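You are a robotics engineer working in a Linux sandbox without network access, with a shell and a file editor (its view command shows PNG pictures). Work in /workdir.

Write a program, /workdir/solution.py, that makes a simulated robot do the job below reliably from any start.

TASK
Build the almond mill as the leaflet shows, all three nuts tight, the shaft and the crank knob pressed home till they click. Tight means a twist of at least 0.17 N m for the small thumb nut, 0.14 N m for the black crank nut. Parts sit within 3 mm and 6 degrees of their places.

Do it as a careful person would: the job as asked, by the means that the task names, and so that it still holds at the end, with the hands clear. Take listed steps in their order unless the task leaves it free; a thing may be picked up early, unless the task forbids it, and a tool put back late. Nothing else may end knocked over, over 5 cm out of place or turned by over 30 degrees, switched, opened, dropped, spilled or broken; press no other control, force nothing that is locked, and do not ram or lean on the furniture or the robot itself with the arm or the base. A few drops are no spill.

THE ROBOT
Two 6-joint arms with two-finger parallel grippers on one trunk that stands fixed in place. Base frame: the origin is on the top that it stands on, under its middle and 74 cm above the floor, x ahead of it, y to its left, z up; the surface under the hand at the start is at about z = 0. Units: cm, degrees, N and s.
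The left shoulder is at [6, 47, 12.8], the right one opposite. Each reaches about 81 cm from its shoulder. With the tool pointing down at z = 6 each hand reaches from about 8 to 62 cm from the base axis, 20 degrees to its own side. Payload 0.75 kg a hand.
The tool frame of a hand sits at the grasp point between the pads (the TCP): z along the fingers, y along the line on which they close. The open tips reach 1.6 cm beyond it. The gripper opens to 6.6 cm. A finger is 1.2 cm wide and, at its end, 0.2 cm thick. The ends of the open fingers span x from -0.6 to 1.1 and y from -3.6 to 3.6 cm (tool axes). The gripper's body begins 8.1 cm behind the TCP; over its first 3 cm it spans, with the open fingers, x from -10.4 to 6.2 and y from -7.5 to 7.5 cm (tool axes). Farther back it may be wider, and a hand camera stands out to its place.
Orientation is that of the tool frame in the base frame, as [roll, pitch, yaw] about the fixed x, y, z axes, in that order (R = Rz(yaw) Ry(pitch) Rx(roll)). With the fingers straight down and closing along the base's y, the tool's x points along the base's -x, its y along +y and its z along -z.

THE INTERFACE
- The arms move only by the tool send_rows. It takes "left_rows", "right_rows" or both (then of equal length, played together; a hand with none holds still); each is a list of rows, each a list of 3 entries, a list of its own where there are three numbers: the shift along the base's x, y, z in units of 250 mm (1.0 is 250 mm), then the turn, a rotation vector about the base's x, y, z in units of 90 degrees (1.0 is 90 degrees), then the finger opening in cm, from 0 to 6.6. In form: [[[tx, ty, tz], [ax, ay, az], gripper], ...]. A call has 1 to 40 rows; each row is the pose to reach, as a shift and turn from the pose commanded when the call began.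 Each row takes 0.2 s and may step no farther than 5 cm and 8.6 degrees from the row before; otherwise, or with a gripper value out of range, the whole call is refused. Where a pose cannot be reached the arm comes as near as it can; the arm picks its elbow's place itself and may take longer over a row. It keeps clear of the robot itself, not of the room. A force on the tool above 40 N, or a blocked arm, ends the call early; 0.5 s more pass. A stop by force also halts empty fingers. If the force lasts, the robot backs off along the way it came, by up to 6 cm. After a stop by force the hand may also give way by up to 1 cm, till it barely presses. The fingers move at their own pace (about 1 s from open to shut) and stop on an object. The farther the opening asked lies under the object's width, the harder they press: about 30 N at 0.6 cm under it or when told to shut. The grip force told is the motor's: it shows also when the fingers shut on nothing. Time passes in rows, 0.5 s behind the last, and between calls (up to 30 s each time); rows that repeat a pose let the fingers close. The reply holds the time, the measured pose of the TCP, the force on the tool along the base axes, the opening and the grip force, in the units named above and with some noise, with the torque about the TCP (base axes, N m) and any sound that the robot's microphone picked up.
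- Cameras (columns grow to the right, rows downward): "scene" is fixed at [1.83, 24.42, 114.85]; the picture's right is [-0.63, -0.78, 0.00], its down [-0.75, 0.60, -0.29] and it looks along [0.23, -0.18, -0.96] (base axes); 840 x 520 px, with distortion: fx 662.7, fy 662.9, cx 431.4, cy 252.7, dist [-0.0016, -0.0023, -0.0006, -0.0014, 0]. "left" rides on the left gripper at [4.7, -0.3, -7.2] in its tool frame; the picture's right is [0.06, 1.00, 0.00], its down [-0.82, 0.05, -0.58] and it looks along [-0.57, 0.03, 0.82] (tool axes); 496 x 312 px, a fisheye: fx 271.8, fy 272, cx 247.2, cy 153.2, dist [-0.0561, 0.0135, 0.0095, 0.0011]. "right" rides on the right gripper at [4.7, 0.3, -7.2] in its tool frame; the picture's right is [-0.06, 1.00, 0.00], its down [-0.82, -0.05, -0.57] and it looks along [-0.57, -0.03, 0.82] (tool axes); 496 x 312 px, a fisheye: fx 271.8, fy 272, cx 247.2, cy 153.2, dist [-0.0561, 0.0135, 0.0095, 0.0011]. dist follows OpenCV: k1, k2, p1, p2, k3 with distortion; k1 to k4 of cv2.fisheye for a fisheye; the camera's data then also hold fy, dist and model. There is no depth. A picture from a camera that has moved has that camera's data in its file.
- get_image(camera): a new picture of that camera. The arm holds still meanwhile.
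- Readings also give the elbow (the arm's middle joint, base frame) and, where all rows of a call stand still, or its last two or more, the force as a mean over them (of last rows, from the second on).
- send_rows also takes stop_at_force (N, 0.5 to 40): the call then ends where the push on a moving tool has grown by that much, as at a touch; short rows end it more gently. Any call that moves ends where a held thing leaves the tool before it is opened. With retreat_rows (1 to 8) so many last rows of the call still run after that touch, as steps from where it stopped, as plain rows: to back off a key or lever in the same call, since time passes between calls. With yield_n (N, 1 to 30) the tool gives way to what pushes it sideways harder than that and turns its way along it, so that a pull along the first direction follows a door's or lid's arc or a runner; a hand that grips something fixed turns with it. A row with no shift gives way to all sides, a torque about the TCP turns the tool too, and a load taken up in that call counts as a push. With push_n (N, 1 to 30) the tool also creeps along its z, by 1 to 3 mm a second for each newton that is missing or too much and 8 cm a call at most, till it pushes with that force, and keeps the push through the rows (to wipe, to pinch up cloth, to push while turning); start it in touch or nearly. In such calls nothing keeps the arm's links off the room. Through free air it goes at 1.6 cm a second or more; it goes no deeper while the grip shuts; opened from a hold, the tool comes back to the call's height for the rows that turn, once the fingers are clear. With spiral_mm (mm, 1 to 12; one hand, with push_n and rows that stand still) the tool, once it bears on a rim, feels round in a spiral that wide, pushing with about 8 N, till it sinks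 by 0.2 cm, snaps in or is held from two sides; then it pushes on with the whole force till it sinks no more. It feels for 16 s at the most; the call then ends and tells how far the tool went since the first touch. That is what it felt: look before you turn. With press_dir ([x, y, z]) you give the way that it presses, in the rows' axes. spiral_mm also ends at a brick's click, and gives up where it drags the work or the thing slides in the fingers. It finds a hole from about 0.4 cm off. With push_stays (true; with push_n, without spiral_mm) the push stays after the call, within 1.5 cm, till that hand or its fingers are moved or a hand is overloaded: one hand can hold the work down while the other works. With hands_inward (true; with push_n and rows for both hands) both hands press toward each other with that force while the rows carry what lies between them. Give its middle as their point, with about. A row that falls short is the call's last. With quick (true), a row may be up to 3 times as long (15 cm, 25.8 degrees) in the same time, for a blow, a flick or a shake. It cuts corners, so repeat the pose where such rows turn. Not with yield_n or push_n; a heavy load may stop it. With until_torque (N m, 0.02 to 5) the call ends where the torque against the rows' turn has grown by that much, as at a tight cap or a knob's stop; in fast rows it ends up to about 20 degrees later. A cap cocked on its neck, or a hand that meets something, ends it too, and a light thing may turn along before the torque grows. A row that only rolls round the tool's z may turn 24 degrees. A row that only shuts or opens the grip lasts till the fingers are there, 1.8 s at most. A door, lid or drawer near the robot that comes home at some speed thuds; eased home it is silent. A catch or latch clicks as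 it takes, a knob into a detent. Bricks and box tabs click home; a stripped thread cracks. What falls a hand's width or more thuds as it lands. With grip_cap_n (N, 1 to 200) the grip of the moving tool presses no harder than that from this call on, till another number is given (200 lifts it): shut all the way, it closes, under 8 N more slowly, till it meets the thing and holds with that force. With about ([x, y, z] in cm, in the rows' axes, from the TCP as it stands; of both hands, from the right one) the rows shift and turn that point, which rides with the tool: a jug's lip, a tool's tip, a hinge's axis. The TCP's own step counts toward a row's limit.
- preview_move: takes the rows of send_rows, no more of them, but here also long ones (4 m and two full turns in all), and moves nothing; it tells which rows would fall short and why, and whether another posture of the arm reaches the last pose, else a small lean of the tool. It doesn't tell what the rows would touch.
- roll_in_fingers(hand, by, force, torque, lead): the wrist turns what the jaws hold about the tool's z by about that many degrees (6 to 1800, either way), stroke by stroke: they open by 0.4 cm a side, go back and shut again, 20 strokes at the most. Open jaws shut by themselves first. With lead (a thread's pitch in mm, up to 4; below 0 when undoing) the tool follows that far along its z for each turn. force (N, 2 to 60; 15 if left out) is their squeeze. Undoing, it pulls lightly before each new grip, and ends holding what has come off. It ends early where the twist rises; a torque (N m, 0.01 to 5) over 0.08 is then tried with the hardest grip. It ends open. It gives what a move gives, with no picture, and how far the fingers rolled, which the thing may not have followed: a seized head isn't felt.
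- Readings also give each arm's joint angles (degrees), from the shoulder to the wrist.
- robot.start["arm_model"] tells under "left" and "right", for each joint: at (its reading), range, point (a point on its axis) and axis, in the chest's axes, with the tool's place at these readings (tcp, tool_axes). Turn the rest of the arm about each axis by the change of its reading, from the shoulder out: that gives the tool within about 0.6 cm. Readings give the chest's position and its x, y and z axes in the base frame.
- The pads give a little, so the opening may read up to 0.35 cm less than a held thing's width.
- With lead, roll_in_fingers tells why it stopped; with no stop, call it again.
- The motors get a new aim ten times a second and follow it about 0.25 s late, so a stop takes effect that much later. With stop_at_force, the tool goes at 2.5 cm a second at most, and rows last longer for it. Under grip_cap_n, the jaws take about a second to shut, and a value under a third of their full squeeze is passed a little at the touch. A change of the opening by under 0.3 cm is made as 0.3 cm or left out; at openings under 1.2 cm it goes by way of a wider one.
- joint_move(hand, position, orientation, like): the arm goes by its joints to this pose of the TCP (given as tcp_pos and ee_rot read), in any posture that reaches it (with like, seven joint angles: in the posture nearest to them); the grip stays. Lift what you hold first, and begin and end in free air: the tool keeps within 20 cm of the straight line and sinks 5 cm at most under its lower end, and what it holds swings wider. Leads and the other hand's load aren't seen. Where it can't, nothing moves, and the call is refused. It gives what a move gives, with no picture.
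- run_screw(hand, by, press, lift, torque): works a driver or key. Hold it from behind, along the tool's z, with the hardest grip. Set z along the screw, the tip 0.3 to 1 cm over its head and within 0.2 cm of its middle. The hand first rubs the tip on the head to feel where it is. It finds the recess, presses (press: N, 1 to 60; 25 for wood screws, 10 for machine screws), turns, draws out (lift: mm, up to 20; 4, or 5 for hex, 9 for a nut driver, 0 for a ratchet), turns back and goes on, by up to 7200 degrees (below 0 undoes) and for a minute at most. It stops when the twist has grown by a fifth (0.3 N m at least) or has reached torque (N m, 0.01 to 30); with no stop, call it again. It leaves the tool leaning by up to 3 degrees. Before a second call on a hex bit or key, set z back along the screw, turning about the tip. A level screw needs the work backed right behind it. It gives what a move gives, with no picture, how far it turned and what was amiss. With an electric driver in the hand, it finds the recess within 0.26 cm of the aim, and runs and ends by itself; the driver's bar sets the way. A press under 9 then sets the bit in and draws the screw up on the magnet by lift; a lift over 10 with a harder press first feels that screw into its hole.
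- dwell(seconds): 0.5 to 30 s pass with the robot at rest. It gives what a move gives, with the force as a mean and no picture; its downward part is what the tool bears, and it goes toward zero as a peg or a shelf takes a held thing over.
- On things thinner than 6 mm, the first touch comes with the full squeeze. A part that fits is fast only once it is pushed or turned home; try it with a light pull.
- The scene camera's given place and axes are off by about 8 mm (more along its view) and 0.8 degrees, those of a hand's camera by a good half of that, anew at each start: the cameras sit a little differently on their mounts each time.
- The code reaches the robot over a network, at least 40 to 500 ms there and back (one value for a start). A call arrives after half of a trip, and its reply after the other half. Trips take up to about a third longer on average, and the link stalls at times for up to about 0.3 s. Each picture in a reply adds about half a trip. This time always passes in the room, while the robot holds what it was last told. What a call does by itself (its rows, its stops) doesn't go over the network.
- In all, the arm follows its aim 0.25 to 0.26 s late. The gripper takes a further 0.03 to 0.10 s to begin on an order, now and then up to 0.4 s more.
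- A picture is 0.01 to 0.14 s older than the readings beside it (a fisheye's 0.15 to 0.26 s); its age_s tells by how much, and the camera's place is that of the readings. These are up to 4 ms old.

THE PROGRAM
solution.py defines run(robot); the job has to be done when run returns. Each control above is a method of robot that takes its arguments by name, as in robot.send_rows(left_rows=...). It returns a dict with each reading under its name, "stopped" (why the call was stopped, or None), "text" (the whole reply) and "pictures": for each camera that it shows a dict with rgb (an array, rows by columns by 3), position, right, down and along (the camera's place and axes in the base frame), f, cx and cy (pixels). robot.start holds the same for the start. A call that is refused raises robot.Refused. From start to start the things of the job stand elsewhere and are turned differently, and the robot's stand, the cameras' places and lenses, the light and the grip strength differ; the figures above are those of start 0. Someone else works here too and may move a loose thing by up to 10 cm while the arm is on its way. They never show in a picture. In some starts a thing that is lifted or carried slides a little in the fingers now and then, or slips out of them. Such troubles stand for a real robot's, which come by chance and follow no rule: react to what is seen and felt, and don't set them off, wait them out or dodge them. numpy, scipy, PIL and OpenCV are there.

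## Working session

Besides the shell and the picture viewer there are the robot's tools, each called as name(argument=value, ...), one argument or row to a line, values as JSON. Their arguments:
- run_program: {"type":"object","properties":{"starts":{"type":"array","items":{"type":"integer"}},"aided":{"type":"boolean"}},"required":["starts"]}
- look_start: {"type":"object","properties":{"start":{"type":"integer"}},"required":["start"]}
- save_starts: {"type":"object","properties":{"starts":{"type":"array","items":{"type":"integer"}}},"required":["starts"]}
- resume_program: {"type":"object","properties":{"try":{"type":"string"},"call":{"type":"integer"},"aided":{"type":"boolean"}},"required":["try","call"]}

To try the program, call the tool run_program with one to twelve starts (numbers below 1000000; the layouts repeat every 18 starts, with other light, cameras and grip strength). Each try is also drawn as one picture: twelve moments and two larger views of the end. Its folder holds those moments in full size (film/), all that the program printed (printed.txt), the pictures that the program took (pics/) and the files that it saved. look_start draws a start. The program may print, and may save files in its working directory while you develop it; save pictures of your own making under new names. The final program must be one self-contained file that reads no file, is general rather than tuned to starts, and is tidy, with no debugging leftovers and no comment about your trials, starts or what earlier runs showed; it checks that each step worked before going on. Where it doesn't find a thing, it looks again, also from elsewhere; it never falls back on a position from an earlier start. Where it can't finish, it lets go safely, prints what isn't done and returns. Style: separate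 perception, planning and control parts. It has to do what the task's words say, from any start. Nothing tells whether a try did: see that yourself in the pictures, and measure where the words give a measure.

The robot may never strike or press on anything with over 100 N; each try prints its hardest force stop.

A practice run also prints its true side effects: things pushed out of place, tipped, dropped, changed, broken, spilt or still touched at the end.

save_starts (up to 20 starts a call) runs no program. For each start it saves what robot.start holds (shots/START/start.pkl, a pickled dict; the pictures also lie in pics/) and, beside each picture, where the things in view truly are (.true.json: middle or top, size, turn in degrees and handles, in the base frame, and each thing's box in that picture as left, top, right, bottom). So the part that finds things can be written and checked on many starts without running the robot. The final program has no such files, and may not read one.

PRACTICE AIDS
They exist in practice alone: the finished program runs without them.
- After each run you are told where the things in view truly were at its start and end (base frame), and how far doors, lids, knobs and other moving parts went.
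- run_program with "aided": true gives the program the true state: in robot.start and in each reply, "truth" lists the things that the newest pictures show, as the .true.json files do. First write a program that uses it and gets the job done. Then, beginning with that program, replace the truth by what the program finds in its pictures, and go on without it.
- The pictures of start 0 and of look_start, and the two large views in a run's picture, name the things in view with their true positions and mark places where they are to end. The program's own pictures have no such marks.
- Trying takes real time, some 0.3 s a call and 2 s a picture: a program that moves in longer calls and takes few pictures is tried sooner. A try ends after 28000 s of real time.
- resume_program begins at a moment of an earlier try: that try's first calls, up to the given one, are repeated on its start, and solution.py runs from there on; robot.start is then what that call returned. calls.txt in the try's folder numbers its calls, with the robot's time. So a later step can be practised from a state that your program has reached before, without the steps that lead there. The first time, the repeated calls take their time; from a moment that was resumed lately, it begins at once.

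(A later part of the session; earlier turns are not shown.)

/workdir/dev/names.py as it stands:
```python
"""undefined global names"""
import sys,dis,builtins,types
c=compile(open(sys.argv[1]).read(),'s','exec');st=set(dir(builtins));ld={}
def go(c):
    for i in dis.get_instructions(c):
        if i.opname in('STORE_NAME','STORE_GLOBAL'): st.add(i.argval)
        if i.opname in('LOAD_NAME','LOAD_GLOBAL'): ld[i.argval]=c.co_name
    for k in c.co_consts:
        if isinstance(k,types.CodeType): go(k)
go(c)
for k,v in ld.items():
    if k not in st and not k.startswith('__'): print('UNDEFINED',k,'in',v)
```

```bash
cd /workdir/dev; wc -l src/*; cat mk.sh; cat lg.sh; cat x8.py; cat harness.py
```

```text
  123 src/00_geometry.py
  162 src/10_solids.py
   87 src/15_arm.py
  139 src/17_parts.py
   44 src/18_leaflet.py
  298 src/20_view.py
  135 src/22_calibrate.py
  194 src/24_table.py
  190 src/30_plan.py
  206 src/40_control.py
  190 src/45_skills.py
  308 src/50_job.py
 2076 total
#!/bin/bash
cd /workdir/dev; cat src/*.py "$@" > ../solution.py; python3 names.py ../solution.py; date
#!/bin/bash
# lg.sh run_start pattern [from to] [width]
awk -F'[][]' -v a=${3:-0} -v b=${4:-99999} '$2>=a && $2<=b' /workdir/runs/${1%_*}_start${1#*_}/log.txt | grep -aE "$2" | sed -E 's/  +/ /g; s/\[ /[/g; s/ \]/]/g; s/([^0-9])0\./\1./g' | cut -c1-${5:-170}

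_take=Builder.take
def _t(self,step):
    i=LEAFLET.index(step);g=_START//18%3
    if i not in [range(0,7),[4,*range(7,18)],[4,7,11,12,13,14,15,16,17]][g]: return
    for _ in range(2):
        try: return self.fit(step)
        except Setback as s:
            log('SETBACK',s)
            if self.hold and step.kind is SHAFT: raise GiveUp('shaft')
            self.let_go()
    log('SKIPPED',step.kind.name)
    if step.kind in (DECK,SHAFT,HOPPER,BRIDGE,BUSH,CRANK): raise GiveUp('skip')
Builder.take=_t

# ---- development harness ----
import pickle as _pk, time as _time, os as _os
np.set_printoptions(precision=2,suppress=True,linewidth=170)
_LOG=open('log.txt','w'); _N=[0]; TRUTH=[]
def log(*a): print('[%d]'%_N[0],*a,file=_LOG,flush=True)
_call=Link.call
def _c(self,control,**k):
    r=_call(self,control,**k); _N[0]+=1
    if r.get('truth'): TRUTH[:]=r['truth']
    if control!='get_image':
        h=k.get('hand') or ('left' if 'left_rows' in k else 'right')
        extra=[l for l in r['text'].split('\n') if not l.startswith(('left_','right_','chest','time_s','left joints','right joints'))]
        log('   .',control[:4],h[0],len(k.get(h+'_rows',())),{a:b for a,b in k.items() if 'rows' not in a and a!='hand'} or '','t',r['time_s'],r[h+'_tcp_pos'],'F',r[h+'_wrist_force'],'Tz',r[h+'_ft_torque'][2],'w',r[h+'_gripper_width'],r[h+'_grip_force'],*extra)
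    return r
Link.call=_c
_vi=View.__init__
def _v(self,picture,calibration,*a):
    _vi(self,picture,calibration,*a); self.n=_N[0]
    _pk.dump((picture,calibration.joints,calibration.mount,calibration.kinematics and calibration.kinematics.sign,a,list(TRUTH)),open('v%d.pkl'%_N[0],'wb'))
View.__init__=_v
def truth(kind,near=None):
    c=[t for t in TRUTH if t['name']==kind.name]
    if not c: return None
    t=min(c,key=lambda t:norm(np.array(t['centre'])-near[:3,3]) if near is not None else 0)
    return t['centre'],t['yaw'],t['tilt']
def show(kind,pose): return '%s yaw %.1f tilt %.1f'%(apply(pose,(0,-.8,2.35) if kind is DRAWER else kind.shape.middle),yaw_of(pose),tilt_of(pose))
_li=Link.__init__
def _l(self,robot):
    _li(self,robot)
    if 'arm_model' not in self.readings: log('no arm model');self.readings['arm_model']=_pk.load(open('/workdir/shots/0/start.pkl','rb'))['arm_model']
    TRUTH[:]=robot.start.get('truth') or []
Link.__init__=_l
_KINDS={k.name:k for k in list(globals().values()) if isinstance(k,Kind)}
def mark(view,kind,pose):
    with open('marks.pkl','ab') as f: _pk.dump((view.n,kind.name,pose),f)
_ARM=('ordered_opening','lead','bias','order','anchored')
def checkpoint(b):
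    d=dict(time=b.link.readings['time_s'],tcp=b.link.readings['left_tcp_pos'],n=_N[0],done=len(b.done),away=b.hands.away,clutter=b.planner.clutter.heights,model=b.link.readings['arm_model'],
      things=[(t.kind.name,t.pose,t.fitted,t in b.mill.values(),t.kind.shape.low,t.kind.shape.high) for t in b.things],
      arms={h:([getattr(a,k) for k in _ARM],a.calibration.joints,a.calibration.mount) for h,a in b.hands.arms.items()})
    _pk.dump(d,open('state_%02d_%d.pkl'%(len(b.done),_N[0]),'wb'));log('CHECKPOINT',len(b.done),'cpu %.0f'%_time.process_time(),_time.strftime('%H:%M:%S'))
def resume(b):
    import glob
    r=b.link.readings
    if r['time_s']<1: return False
    ds=[_pk.load(open(f,'rb')) for f in glob.glob('/workdir/runs/*/state_*.pkl')]
    d=min(ds,key=lambda d:norm(np.array(d['tcp'])-r['left_tcp_pos'])+abs(d['time']-r['time_s'])/50);_N[0]=d['n']
    log('RESUME',d['done'],d['time'],r['time_s'],d['tcp'],r['left_tcp_pos'])
    b.done[:]=LEAFLET[:d['done']];b.hands.away=d['away'];c=b.planner.clutter=Clutter.__new__(Clutter);c.heights=d['clutter']
    for n,p,f,m,lo,hi in d['things']:
        t=Thing(_KINDS.get(n) or Kind(n,SILVER,Shape(block(lo[0],hi[0],lo[1],hi[1],lo[2],hi[2]))),p,f);b.things.append(t)
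        if m: b.mill[t.kind]=t
        if n=='leaflet': b.scout.screens=[t]
    for h,(v,j,m) in d['arms'].items():
        a=b.hands.arms[h];a.calibration.joints,a.calibration.mount=j,m
        for k,x in zip(_ARM,v): setattr(a,k,x)
    b.go_on();return True
_START=int(_os.getcwd().split('start')[1].split('_')[0])
```

```bash
cd /workdir/dev; cat src/50_job.py
```

```text
# ======================================================================================
# THE JOB
# ======================================================================================

# Tool poses whose pictures cover the table and, between them, turn every joint.
SURVEY = {
    "left": [(33, 20, 30, 70, 20, 0), (16, 23, 29, 50, 40, 20), (16, 14, 21, 10, 10, -10),
             (23, 7, 26, 0, 40, -10), (38, 4, 23, -50, -10, 10), (42, 37, 25, 30, 20, -20),
             (26, 40, 28, 10, 20, -20), (32, 41, 26, -110, 30, -10), (39, 36, 29, -180, 40, -30),
             (34, 11, 30, 170, 30, 0)],
    "right": [(37, -11, 30, 170, 20, -10), (38, -22, 25, -180, 40, 20), (22, -23, 25, 90, 30, -10),
              (23, 3, 20, 40, -20, 0), (19, -26, 22, 0, 40, 10), (36, -23, 29, -30, 20, 20),
              (44, -19, 27, -50, 10, 20), (19, -12, 22, -90, 20, -30)]}
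LARGE = [BASE, DECK, DRAWER, FULL_RACK, HOPPER]
SMALL = [FULL_HOLDER, PEG, THUMB_NUT, THUMB_NUT, CONE, RING, WORM, BRIDGE, BUSH, CRANK, SPACER,
         CRANK_NUT, KNOB]
LOOKALIKES = [(THUMB_NUT, BUSH), (CONE, CRANK_NUT)]
SURE = 0.5
# Where to try a part that does not go in at once, in cm: a spiral like a sunflower's.
TAPS = [0.05 * np.sqrt(count) * turn_z(137.5 * count)[:2, 0] for count in range(28)]


class Scout:
    """Finds the things on the table, and finds them again when they are not where they were."""

    def __init__(self, hands, things):
        self.hands, self.things = hands, things
        self.screens = []

    def survey(self):
        arms = self.hands.arms
        self.things += [Thing(MAST, shift())]
        self.things += [Thing(STAND, shift(*arm.kinematics.shoulder[:2])) for arm in arms.values()]
        views = {hand: [self.hands.travel(hand, station(*pose)).look() for pose in SURVEY[hand]]
                 for hand in HANDS}
        calibrator = Calibrator({hand: arm.calibration for hand, arm in arms.items()}, views)
        self.screens = find_leaflet(calibrator.feature_points())
        self.things += self.screens
        table = TableMap(calibrator.views, self.screens)
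        found = recognise(table, LARGE, self.things)
        found += recognise(table, SMALL, self.things + found)
        calibrator.level(found)
        self.things += [Thing(kind, thing.pose @ place) for thing in found
                        for kind, place in CONTENTS.get(thing.kind, [(thing.kind, shift())])]
        self.hands.planner.clutter = Clutter(calibrator.views, self.things)
        for hand, arm in arms.items(): log('cal', hand, arm.calibration.joints, arm.calibration.mount)  #D
        for thing in self.things: log('thing', thing.kind.name, show(thing.kind, thing.pose))  #D
        log('MISSING', [k.name for k in LARGE + SMALL if not any(t.kind is k for t in found)], len(found))  #D

    def look_at(self, point, distance, count):
        """Views of a point from different sides."""
        views = []
        for _ in range(count):
            hand, tool = self.hands.planner.vantage(
                HANDS, point, distance,
                lambda tool: sum(max(0, tool[:3, 0] @ view.tool[:3, 0] + 0.3) for view in views))
            if hand is not None:
                views.append(self.hands.travel(hand, tool).look())
        return views

    def seek(self, kind, places):
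        """Looks for a thing round some places, and then over the whole table."""
        sweep = [(x, y) for y in (45, 22, 0, -22) for x in (12, 32, 52)]
        for x, y in [*places, *sweep]:
            views = self.look_at((x, y, 0), 22, 2)
            if views:
                table = TableMap(views, self.screens, ((x - 20, x + 20), (y - 20, y + 20)))
                for thing in recognise(table, [kind], self.things, least=0.68):
                    self.things.append(thing)
                    log('FOUND', kind.name, show(kind, thing.pose), truth(kind, thing.pose))  #D
                    return thing
        raise GiveUp(f"the {kind.name} cannot be found")


class Builder:
    """Takes the steps of the leaflet one by one, and checks each."""

    def __init__(self, robot):
        self.link, self.things = Link(robot), []
        self.hands = Hands(self.link, self.things)
        self.planner = self.hands.planner
        self.scout = Scout(self.hands, self.things)
        self.mill, self.lost_at, self.done, self.hold = {}, [], [], None

    def build(self):
        self.scout.survey()
        self.study_base()
        self.go_on()

    def go_on(self):
        for step in LEAFLET[len(self.done):]:
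            checkpoint(self)  #D
            self.take(step)
            self.done.append(step)

    def others(self, thing):
        return bodies_near(self.things, thing.pose, thing)

    def loose(self, kind):
        things = [thing for thing in self.things if thing.kind is kind and not thing.fitted]
        return things or [self.scout.seek(kind, self.lost_at)]

    def study_base(self):
        """Measures the base from near, where its grooves tell its back from its front."""
        base = self.mill[BASE] = self.loose(BASE)[0]
        views = self.scout.look_at(apply(base.pose, (0, 0, 5)), 13, 2)
        fits = [locate(views, BASE.shape, base.pose @ turn_z(yaw), 0.8, 2, self.others(base), 0.1)
                for yaw in (0, 180)]
        base.pose, base.fitted = max(fits, key=lambda fit: fit.support).pose, True
        log('BASE', [round(f.support, 3) for f in fits], show(BASE, base.pose), truth(BASE))  #D

    def take(self, step):
        for _ in range(5):
            try:
                return self.fit(step)
            except Setback as setback:
                log('SETBACK', setback)  #D
                reason = setback
                self.let_go()
        raise GiveUp(str(reason))

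    def let_go(self):
        if self.hold:
            spot = next(self.planner.free_spots(self.hold.thing, self.hold.arm.hand))
            self.set_down(self.hold, spot)
        for hand in list(self.hands.away):
            arm = self.hands.arms[hand]
            arm.set_opening(arm.opening + 1)
            arm.move(self.planner.within_reach(hand, raised(arm.tool, 5)))

    def goal(self, step):
        return self.mill[step.guide].pose @ step.seat

    def fit(self, step):
        for _ in range(3):
            (choice, spot), thing = min(
                ((self.planner.delivery(thing, self.goal(step), step.rise + 2.5), thing)
                 for thing in self.loose(step.kind)), key=lambda plan: plan[0][0].cost)
            log('=====', step.kind.name, choice.hand, 'cost %.1f' % choice.cost, 'tilt', choice.tilt, 'spot', spot is not None and spot[:2, 3])  #D
            if not np.isfinite(choice.cost):
                raise GiveUp(f"the {step.kind.name} or its place is out of reach")
            if spot is None:
                return self.mount(thing, choice, step)
            self.set_down(self.pick(thing, choice), spot)
        raise Setback(f"the {step.kind.name} could not be brought within reach")

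    def lose(self, thing, *places):
        self.things.remove(thing)
        self.hold, self.lost_at = None, [place[:2, 3] for place in (*places, thing.pose)]
        raise Setback(f"the {thing.kind.name} is not where it should be")

    def pick(self, thing, choice):
        kind, grip, others = thing.kind, choice.grip, self.others(thing)
        held = inverse(choice.tool) @ thing.pose
        arm = self.hands.travel(choice.hand, self.planner.overview(choice.hand, choice.tool))
        views = [arm.look()]
        fit = locate(views, *thing.body, 1.2, 5 * bool(kind.period), others, lift=0.003)
        log('SEEN', kind.name, 'sup %.2f' % fit.support, (fit.pose - thing.pose)[:3, 3], show(kind, fit.pose), truth(kind, fit.pose))  #D
        for other in [k for pair in LOOKALIKES if kind in pair for k in pair if k is not kind]: log('RIVAL', other.name, '%.2f' % locate(views, other.shape, fit.pose, .3, 0, others).support)  #D
        if fit.support < SURE:
            mark(views[0], kind, fit.pose)  #D
            self.lose(thing)
        thing.pose = fit.pose
        arm.ordered_opening = grip.opening
        tool = thing.pose @ inverse(held)
        arm.follow([raised(tool, rise) for rise in (arm.tool[2, 3] - tool[2, 3] - 1, 2)], pace=2)
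        Plunge(arm, held, thing.pose, 0).approach(0)
        views.append(arm.look())
        fit = locate(views, *thing.body, 0.3, 2 * bool(kind.period), others, lift=0.3)
        log('NEAR', 'sup %.2f' % fit.support, (fit.pose - thing.pose)[:3, 3]); [mark(view, kind, fit.pose) for view in views]  #D
        thing.pose = fit.pose
        arm.set_opening(0, grip_cap_n=200)
        arm.stay(1, touching=True)
        view = arm.look()
        fit = locate([view], *thing.body, 0.3, 2 * bool(kind.period), others, lift=0.001)
        log('GRIPPED', kind.name, 'w', arm.opening, 'sup %.2f' % fit.support, fit.count, 'moved', view.tool[:3, :3].T @ (fit.pose - thing.pose)[:3, 3], 'd', (inverse(view.tool) @ fit.pose - held)[:3, 3], 'rot', rotation_between(held, inverse(view.tool) @ fit.pose)); mark(view, kind, fit.pose)  #D
        if fit.support < SURE - 0.1 or not -0.45 < arm.opening - grip.width < 0.3:
            arm.set_opening(grip.opening)
            self.lose(thing)
        thing.pose = fit.pose
        self.hold = Hold(arm, thing, grip, inverse(view.tool) @ fit.pose)
        Plunge(arm, self.hold.pose, thing.pose, 0).go(3.5)
        return self.hold

    def check_hold(self, hold):
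        """Looks at what the fingers hold, and allows for its having slid or swung."""
        arm, shape = hold.arm, hold.thing.kind.shape
        view = arm.look()
        others = bodies_near(self.things, view.tool, hold.thing)
        slides = np.outer(np.arange(-0.4, 1.5, 0.04), -view.tool[2, :3])
        swings = [shift(*PAD) @ turn_y(angle) @ shift(*-PAD) @ hold.pose for angle in range(-15, 16)]
        guesses = [hold.pose, search([view], shape, [hold.pose], slides, others, carried=True)[0][1],
                   search([view], shape, swings, np.zeros((1, 3)), others, carried=True)[0][1]]
        freedoms = [(0.002, 0.01, 0.002, 0.05, 0.02, 0.1), (0.002, 0.01, 0.1, 0.05, 0.02, 0.1), (0.002, 0.01, 0.002, 0.05, 2, 0.1)]
        fits = [refine([view], shape, guess, freedom, others, inverse(guess) @ shift(*PAD), carried=True)
                for guess, freedom in zip(guesses, freedoms)]
        fit = max(fits, key=lambda fit: fit.support + 0.05 * (fit is fits[0]))
        log('HELD', hold.thing.kind.name, 'w', arm.opening, 'sup', np.array([f.support for f in fits]), fit.count, 'same', (fits[0].pose - hold.pose)[:3, 3], 'slid %.2f' % (fits[1].pose - hold.pose)[2, 3], 'swung %.1f' % rotation_between(hold.pose, fits[2].pose)[1], show(hold.thing.kind, view.tool @ fit.pose), truth(hold.thing.kind, view.tool @ fit.pose)); mark(view, hold.thing.kind, view.tool @ fit.pose)  #D
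        if fit.support < SURE - 0.2 and arm.opening < hold.grip.width - 0.3:
            self.lose(hold.thing, arm.tool)
        if fit is not fits[0]:
            hold.pose = fit.pose
        return fit is fits[0]

    def release(self, hold, pose):
        arm = hold.arm
        hold.thing.pose, self.hold = pose, None
        arm.set_opening(hold.grip.width + 0.9)
        Plunge(arm, inverse(arm.tool) @ pose, pose, 0).go(2.5)

    def set_down(self, hold, spot):
        arm, thing = hold.arm, hold.thing
        _, tool = self.planner.best_turn(arm.hand, thing.kind, spot, inverse(hold.pose),
                                         hold.grip.width + 0.8, 2, [thing])
        spot = tool @ hold.pose
        self.hands.travel(arm.hand, raised(tool, 3), hold)
        self.check_hold(hold)
        plunge = Plunge(arm, hold.pose, spot, 0)
        plunge.approach(0.4)
        plunge.sink(-1, 0.3, 0.3)
        self.release(hold, spot)

    def inspect(self, tool):
        """Looks at the mill from above a tool pose and from beside that, and measures it anew."""
        poses = [raised(tool, 1.5), self.planner.overview(FITTER, tool)]
        views = [self.hands.travel(FITTER, pose).look() for pose in poses]
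        frame = self.mill.get(DECK, self.mill[BASE])
        fit = locate(views, *frame.body, 0.5, 2, self.others(frame), lift=0.3, lean=0.1)
        log('TRACK', frame.kind.name, 'sup %.2f' % fit.support, fit.count, (fit.pose - frame.pose)[:3, 3], rotation_between(frame.pose, fit.pose), show(frame.kind, fit.pose), truth(frame.kind)); [mark(view, frame.kind, fit.pose) for view in views]  #D
        if fit.support > SURE:
            moved = fit.pose @ inverse(frame.pose)
            for thing in self.things:
                if thing.fitted:
                    thing.pose = moved @ thing.pose
        return views

    def sight(self, step, choice):
        """Measures where a part has to go, with the arm standing as it will for that."""
        held, guide = choice.grip.tool(choice.tilt), self.mill[step.guide]
        _, tool = self.planner.best_turn(FITTER, step.kind, self.goal(step), held,
                                         choice.grip.width + 0.8, step.rise + 2.5)
        turn = inverse(self.goal(step)) @ tool @ inverse(held)
        views = self.inspect(raised(tool, step.rise))
        mouth = Shape(*guide.kind.shape.solids,
                      focus=(apply(step.seat, step.entry * UP), step.kind.shape.radius + 0.8))
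        fit = locate(views, mouth, guide.pose, 0.3, 0, self.others(guide), lift=0.02, lean=0)
        log('MOUTH', 'sup %.2f' % fit.support, fit.count, (fit.pose - guide.pose)[:3, 3]); [mark(view, guide.kind, fit.pose) for view in views]  #D
        return (fit.pose if fit.support > SURE else guide.pose) @ step.seat @ turn

    def insert(self, hold, step, goal):
        """Feels a held part into its place."""
        arm = hold.arm
        self.hands.travel(arm.hand, raised(goal @ inverse(hold.pose), step.rise + 2.5), hold)
        firmness = 0.25 if step.kind.shape.radius > 3 or step.kind is SHAFT else 0.35
        seated = 0.8 if step.torque else 0.35
        for count, spot in enumerate(TAPS):
            if count % 7 == 0:
                self.check_hold(hold)
                plunge = Plunge(arm, hold.pose, goal, step.entry)
                plunge.approach(step.entry + 0.3)
            entered = plunge.tap((*spot, 0), firmness)
            log('TAP', count, entered, 'h %.2f' % (plunge.height - step.entry), plunge.offset[:3])  #D
            if entered and (step.kind.shape.radius < 3 or self.check_hold(hold)):
                plunge.sink(-0.7, 0.35, 0.9)
                for size in (1, 1, 1.5, 2):
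                    if plunge.height > seated:
                        plunge.jiggle(0.35, size)
                        plunge.sink(-0.7, 0.35, 0.9)
                        log('JIG', plunge.offset)  #D
                log('BOTTOM', plunge.offset)  #D
                if plunge.height < seated:
                    return
                mark(arm.look(), step.kind, arm.tool @ hold.pose); log('STUCK', truth(step.kind, goal))  #D
                break
            if entered:
                plunge.go(step.entry + 2)
                plunge = Plunge(arm, hold.pose, goal, step.entry)
                plunge.approach(step.entry + 0.3)
        plunge.go(step.rise + 1.5)
        raise Setback(f"the {step.kind.name} does not go in")

    def mount(self, thing, choice, step):
        goal = self.sight(step, choice)
        turn = inverse(thing.pose) @ choice.tool @ inverse(choice.grip.tool(choice.tilt))
        goal = goal @ inverse(turn)
        hold = self.pick(thing, choice)
        arm = hold.arm
        self.insert(hold, step, goal)
        if step.clicks:
            log('PRESS', press(arm, 28))
        if step.torque:
            arm.set_opening(hold.grip.width + 1.1)
            log('SCREW', screw(arm, hold.grip.width, step.torque))
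        tool = arm.tool
        self.release(hold, goal)
        views = self.inspect(raised(tool, max(2, step.rise)))
        fit = locate(views, thing.kind.shape, self.goal(step), 0.5, 3 * bool(thing.kind.period), self.others(thing), lift=0.3, lean=1)
        log('PLACED', thing.kind.name, 'sup %.2f' % fit.support, fit.count, (inverse(self.goal(step)) @ fit.pose)[:3, 3], rotation_between(self.goal(step), fit.pose), show(thing.kind, self.goal(step)), truth(thing.kind, fit.pose)); [mark(view, thing.kind, fit.pose) for view in views]  #D
        thing.pose, thing.fitted, self.mill[thing.kind] = self.goal(step), True, thing


def run(robot):
    builder = Builder(robot)
    try:
        resume(builder) or builder.build()
    except GiveUp as reason:
        log('GIVEUP', reason)  #D
        print(f"Not done: {reason}.")
```

```bash
cd /workdir/dev; cat src/45_skills.py
```

```text
def station(x, y, z, yaw=0, tilt=0, lean=0):
    return shift(x, y, z) @ turn_z(yaw) @ turn_y(tilt) @ turn_x(lean) @ DOWN


REST = {"left": station(34, 42, 26), "right": station(30, -36, 26, 20)}


@dataclass
class Hold:
    """A thing in an arm's fingers, with its pose in the tool's axes."""

    arm: Arm
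    thing: Thing
    grip: Grip
    pose: np.ndarray


class Hands:
    """Both arms, of which only one at a time is away from its rest."""

    def __init__(self, link, things):
        self.arms = {hand: Arm(link, hand) for hand in HANDS}
        self.planner = Planner({hand: arm.kinematics for hand, arm in self.arms.items()}, things)
        self.away = set(HANDS)

    def rest(self, hand):
        if hand in self.away:
            arm = self.arms[hand]
            arm.follow(self.planner.route(hand, arm.tool, REST[hand], arm.opening))
            self.away.remove(hand)

    def travel(self, hand, end, hold=None):
        """Takes a hand to a pose through free air: empty and open, or with what it holds."""
        for other in set(HANDS) - {hand}:
            self.rest(other)
        self.away.add(hand)
        arm, end = self.arms[hand], self.planner.within_reach(hand, end)
        if hold is None:
            arm.ordered_opening = WIDEST
            arm.follow(self.planner.route(hand, arm.tool, end, WIDEST), rest=2)
            if not arm.anchored:
                arm.anchor()
        else:
            load = apply(hold.pose, hold.thing.kind.shape.hull)
            arm.follow(self.planner.route(hand, arm.tool, end, arm.opening, load, [hold.thing]),
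                       pace=3.0, rest=2)
        return arm


class Plunge:
    """Takes a held thing up and down a goal's axis in fine steps, and feels what stops it.

    Only the wrist steers sideways, as the other joints have too much friction for that. Round
    the gate, the height at which a touch is expected, the arm sinks in its softest way.
    """

    def __init__(self, arm, held, goal, gate):
        self.arm, self.held, self.goal, self.gate = arm, held, goal, gate
        self.aside, self.wanted, self.posture = np.zeros(3), self.height, arm.angles
        at_gate = self._straight(gate)
        give = arm.give(at_gate) * (0, 1, 1, 0, 0, 0)
        wrists = [arm.kinematics.wrist(arm.kinematics.forward(at_gate + lead)) for lead in (0, give)]
        self.bend = give / (wrists[0] - wrists[1])[2] + at_gate - self._straight(gate - 1)

    def _offset(self, tool):
        local = inverse(self.goal) @ tool @ self.held
        return np.array([local[0, 3], local[1, 3], yaw_of(local), local[2, 3]])

    @property
    def offset(self):
        """Where the thing is in the goal's axes: x, y, turn and height."""
        return self._offset(self.arm.tool)

    @property
    def height(self):
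        return self.offset[3]

    @property
    def lag(self):
        return self.height - self.wanted

    def _straight(self, height):
        return self.arm.angles_for(self.goal @ shift(z=height) @ inverse(self.held))

    def _posture(self, height):
        forward, angles = self.arm.kinematics.forward, self._straight(height)
        angles[1:3] += self.bend[1:3] * np.clip(self.gate - height, -1, 0.4)
        angles[0] = self.arm.angles[0]
        miss, *nudged = (self._offset(forward(angles + nudge))[:3]
                         for nudge in np.vstack([np.zeros(6), 0.01 * np.eye(6)[3:]]))
        angles[3:] -= np.linalg.solve((np.array(nudged) - miss).T / 0.01, miss - self.aside)
        return angles

    def go(self, height, wobble=()):
        """Moves to a height; the wrist then goes through the wobble's angles."""
        arm, aims = self.arm, []
        lead, count = arm.lead, 1 + int(np.ceil(abs(height - self.wanted) / 1.2))
        for level in np.linspace(self.wanted, height, count + 1)[1:]:
            posture = self._posture(level)
            lead = lead_after(lead, posture - self.posture) * (0, 1, 1, 0, 0, 0)
            self.wanted, self.posture = level, posture
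            aims.append(posture + lead)
        aims += [aims[-1] + (0, 0, 0, *angles) for angles in wobble]
        # The robot leaves out very small steps; a swing of the waist's aim within its play
        # makes it take them.
        swing = np.eye(6)[0] * min(0.22, 8 / norm(arm.kinematics.wrist(arm.tool)[:2]))
        arm.play([*(aims + swing), aims[-1] - swing], touching=True)
        arm.lead = lead
        log('  go %.2f' % height, 'lag %.2f' % self.lag, 'miss', self.offset[:3] - self.aside, 'dq', arm.angles - self.posture, 'F', arm.force)  #D

    def glide(self, height):
        """Moves to a height through free air."""
        self.go(height)
        self.arm.learn(self.posture - self.arm.angles)

    def approach(self, height):
        if norm(self.offset[:2]) > 0.3 or abs(self.offset[2]) > 3:
            start = np.clip(self.height - 0.5, height + 1, height + 2)
            self.arm.move(self.goal @ shift(z=start) @ inverse(self.held))
            self.wanted, self.posture = self.height, self.arm.angles
        for above in (0.7, 0.35, 0):
            self.glide(height + above)

    def sink(self, floor, firmness, stride):
        """Sinks till the thing is at the floor, or holds back the arm by about firmness cm."""
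        while self.height > floor:
            step = firmness if self.lag > firmness / 3 else np.clip(self.height - 0.3, firmness, stride)
            self.go(self.height - step)
            if self.lag > 0.65 * firmness:
                break
            if stride > firmness:
                self.aside = (self.aside + self.offset[:3]) / 2
                if self.lag < 0.1:
                    self.arm.learn((self.posture - self.arm.angles) * (0, 0.5, 0.5, 0, 0, 0))
        return self.height <= floor

    def tap(self, aside, firmness):
        """Tries the gate at a spot; tells whether the thing went in."""
        if self.lag > 0.1:
            self.go(max(self.height, self.gate - 0.1) + 0.3)
        self.aside = np.array(aside)
        self.go(self.wanted - 0.3 - firmness)
        floor = self.gate - 0.45
        return self.height <= floor or self.lag < 0.65 * firmness and self.sink(floor, firmness, firmness)

    def jiggle(self, firmness, size):
        """Lets the wrist wobble while the arm bears down, to free a part that binds."""
        rows = np.arange(1, 25)[:, None]
        self.go(self.height - firmness, size * np.array([0.8, 0.5, 1.5]) * np.sin(2 * np.pi * rows / (12, 4.8, 8)))


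def press(arm, most):
    """Pushes down ever harder, up to most N; tells whether something was heard to click."""
    angles, height, heard = arm.angles, arm.tool[2, 3], len(arm.link.replies)
    for force in np.arange(4, most + 1, 2.5):
        arm.play([arm.strain(angles, force)] * 3, touching=True)
        log('  press', force, arm.tool[:3, 3], arm.force)  #D
        if arm.link.clicked_since(heard) or arm.tool[2, 3] < height - 1:
            break
    arm.play([arm.angles] * 2, touching=True)
    return arm.link.clicked_since(heard)


def screw(arm, width, torque):
    """Runs the nut between the open fingers down its thread; tells whether it became tight."""
    low, high = arm.kinematics.limits[5] + (22, -22)
    for stroke in range(12):
        arm.roll(low)
        arm.set_opening(0, grip_cap_n=12)
        free = []
        while arm.aim[5] < high - 30:
            arm.roll(arm.aim[5] + (15 if stroke > 4 else 100))
            free.append(arm.torque)
            log('  screw', stroke, 'aim %.1f lag %.2f Tz %.2f z %.2f' % (arm.aim[5], arm.aim[5] - arm.angles[5], arm.torque, arm.tool[2, 3]), arm.opening)  #D
            if arm.torque > 0.25:
                break
        if arm.torque > 0.25:
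            arm.set_opening(0, grip_cap_n=200)
            for _ in range(8):
                arm.roll(arm.aim[5] + 3)
                log('  tighten', 'aim %.1f lag %.2f Tz %.2f' % (arm.aim[5], arm.aim[5] - arm.angles[5], arm.torque), arm.opening)  #D
                if arm.torque > 0.12 + 1.6 * torque:
                    arm.roll(arm.angles[5])
                    return True
        arm.set_opening(width + 1.1)
    return False
```

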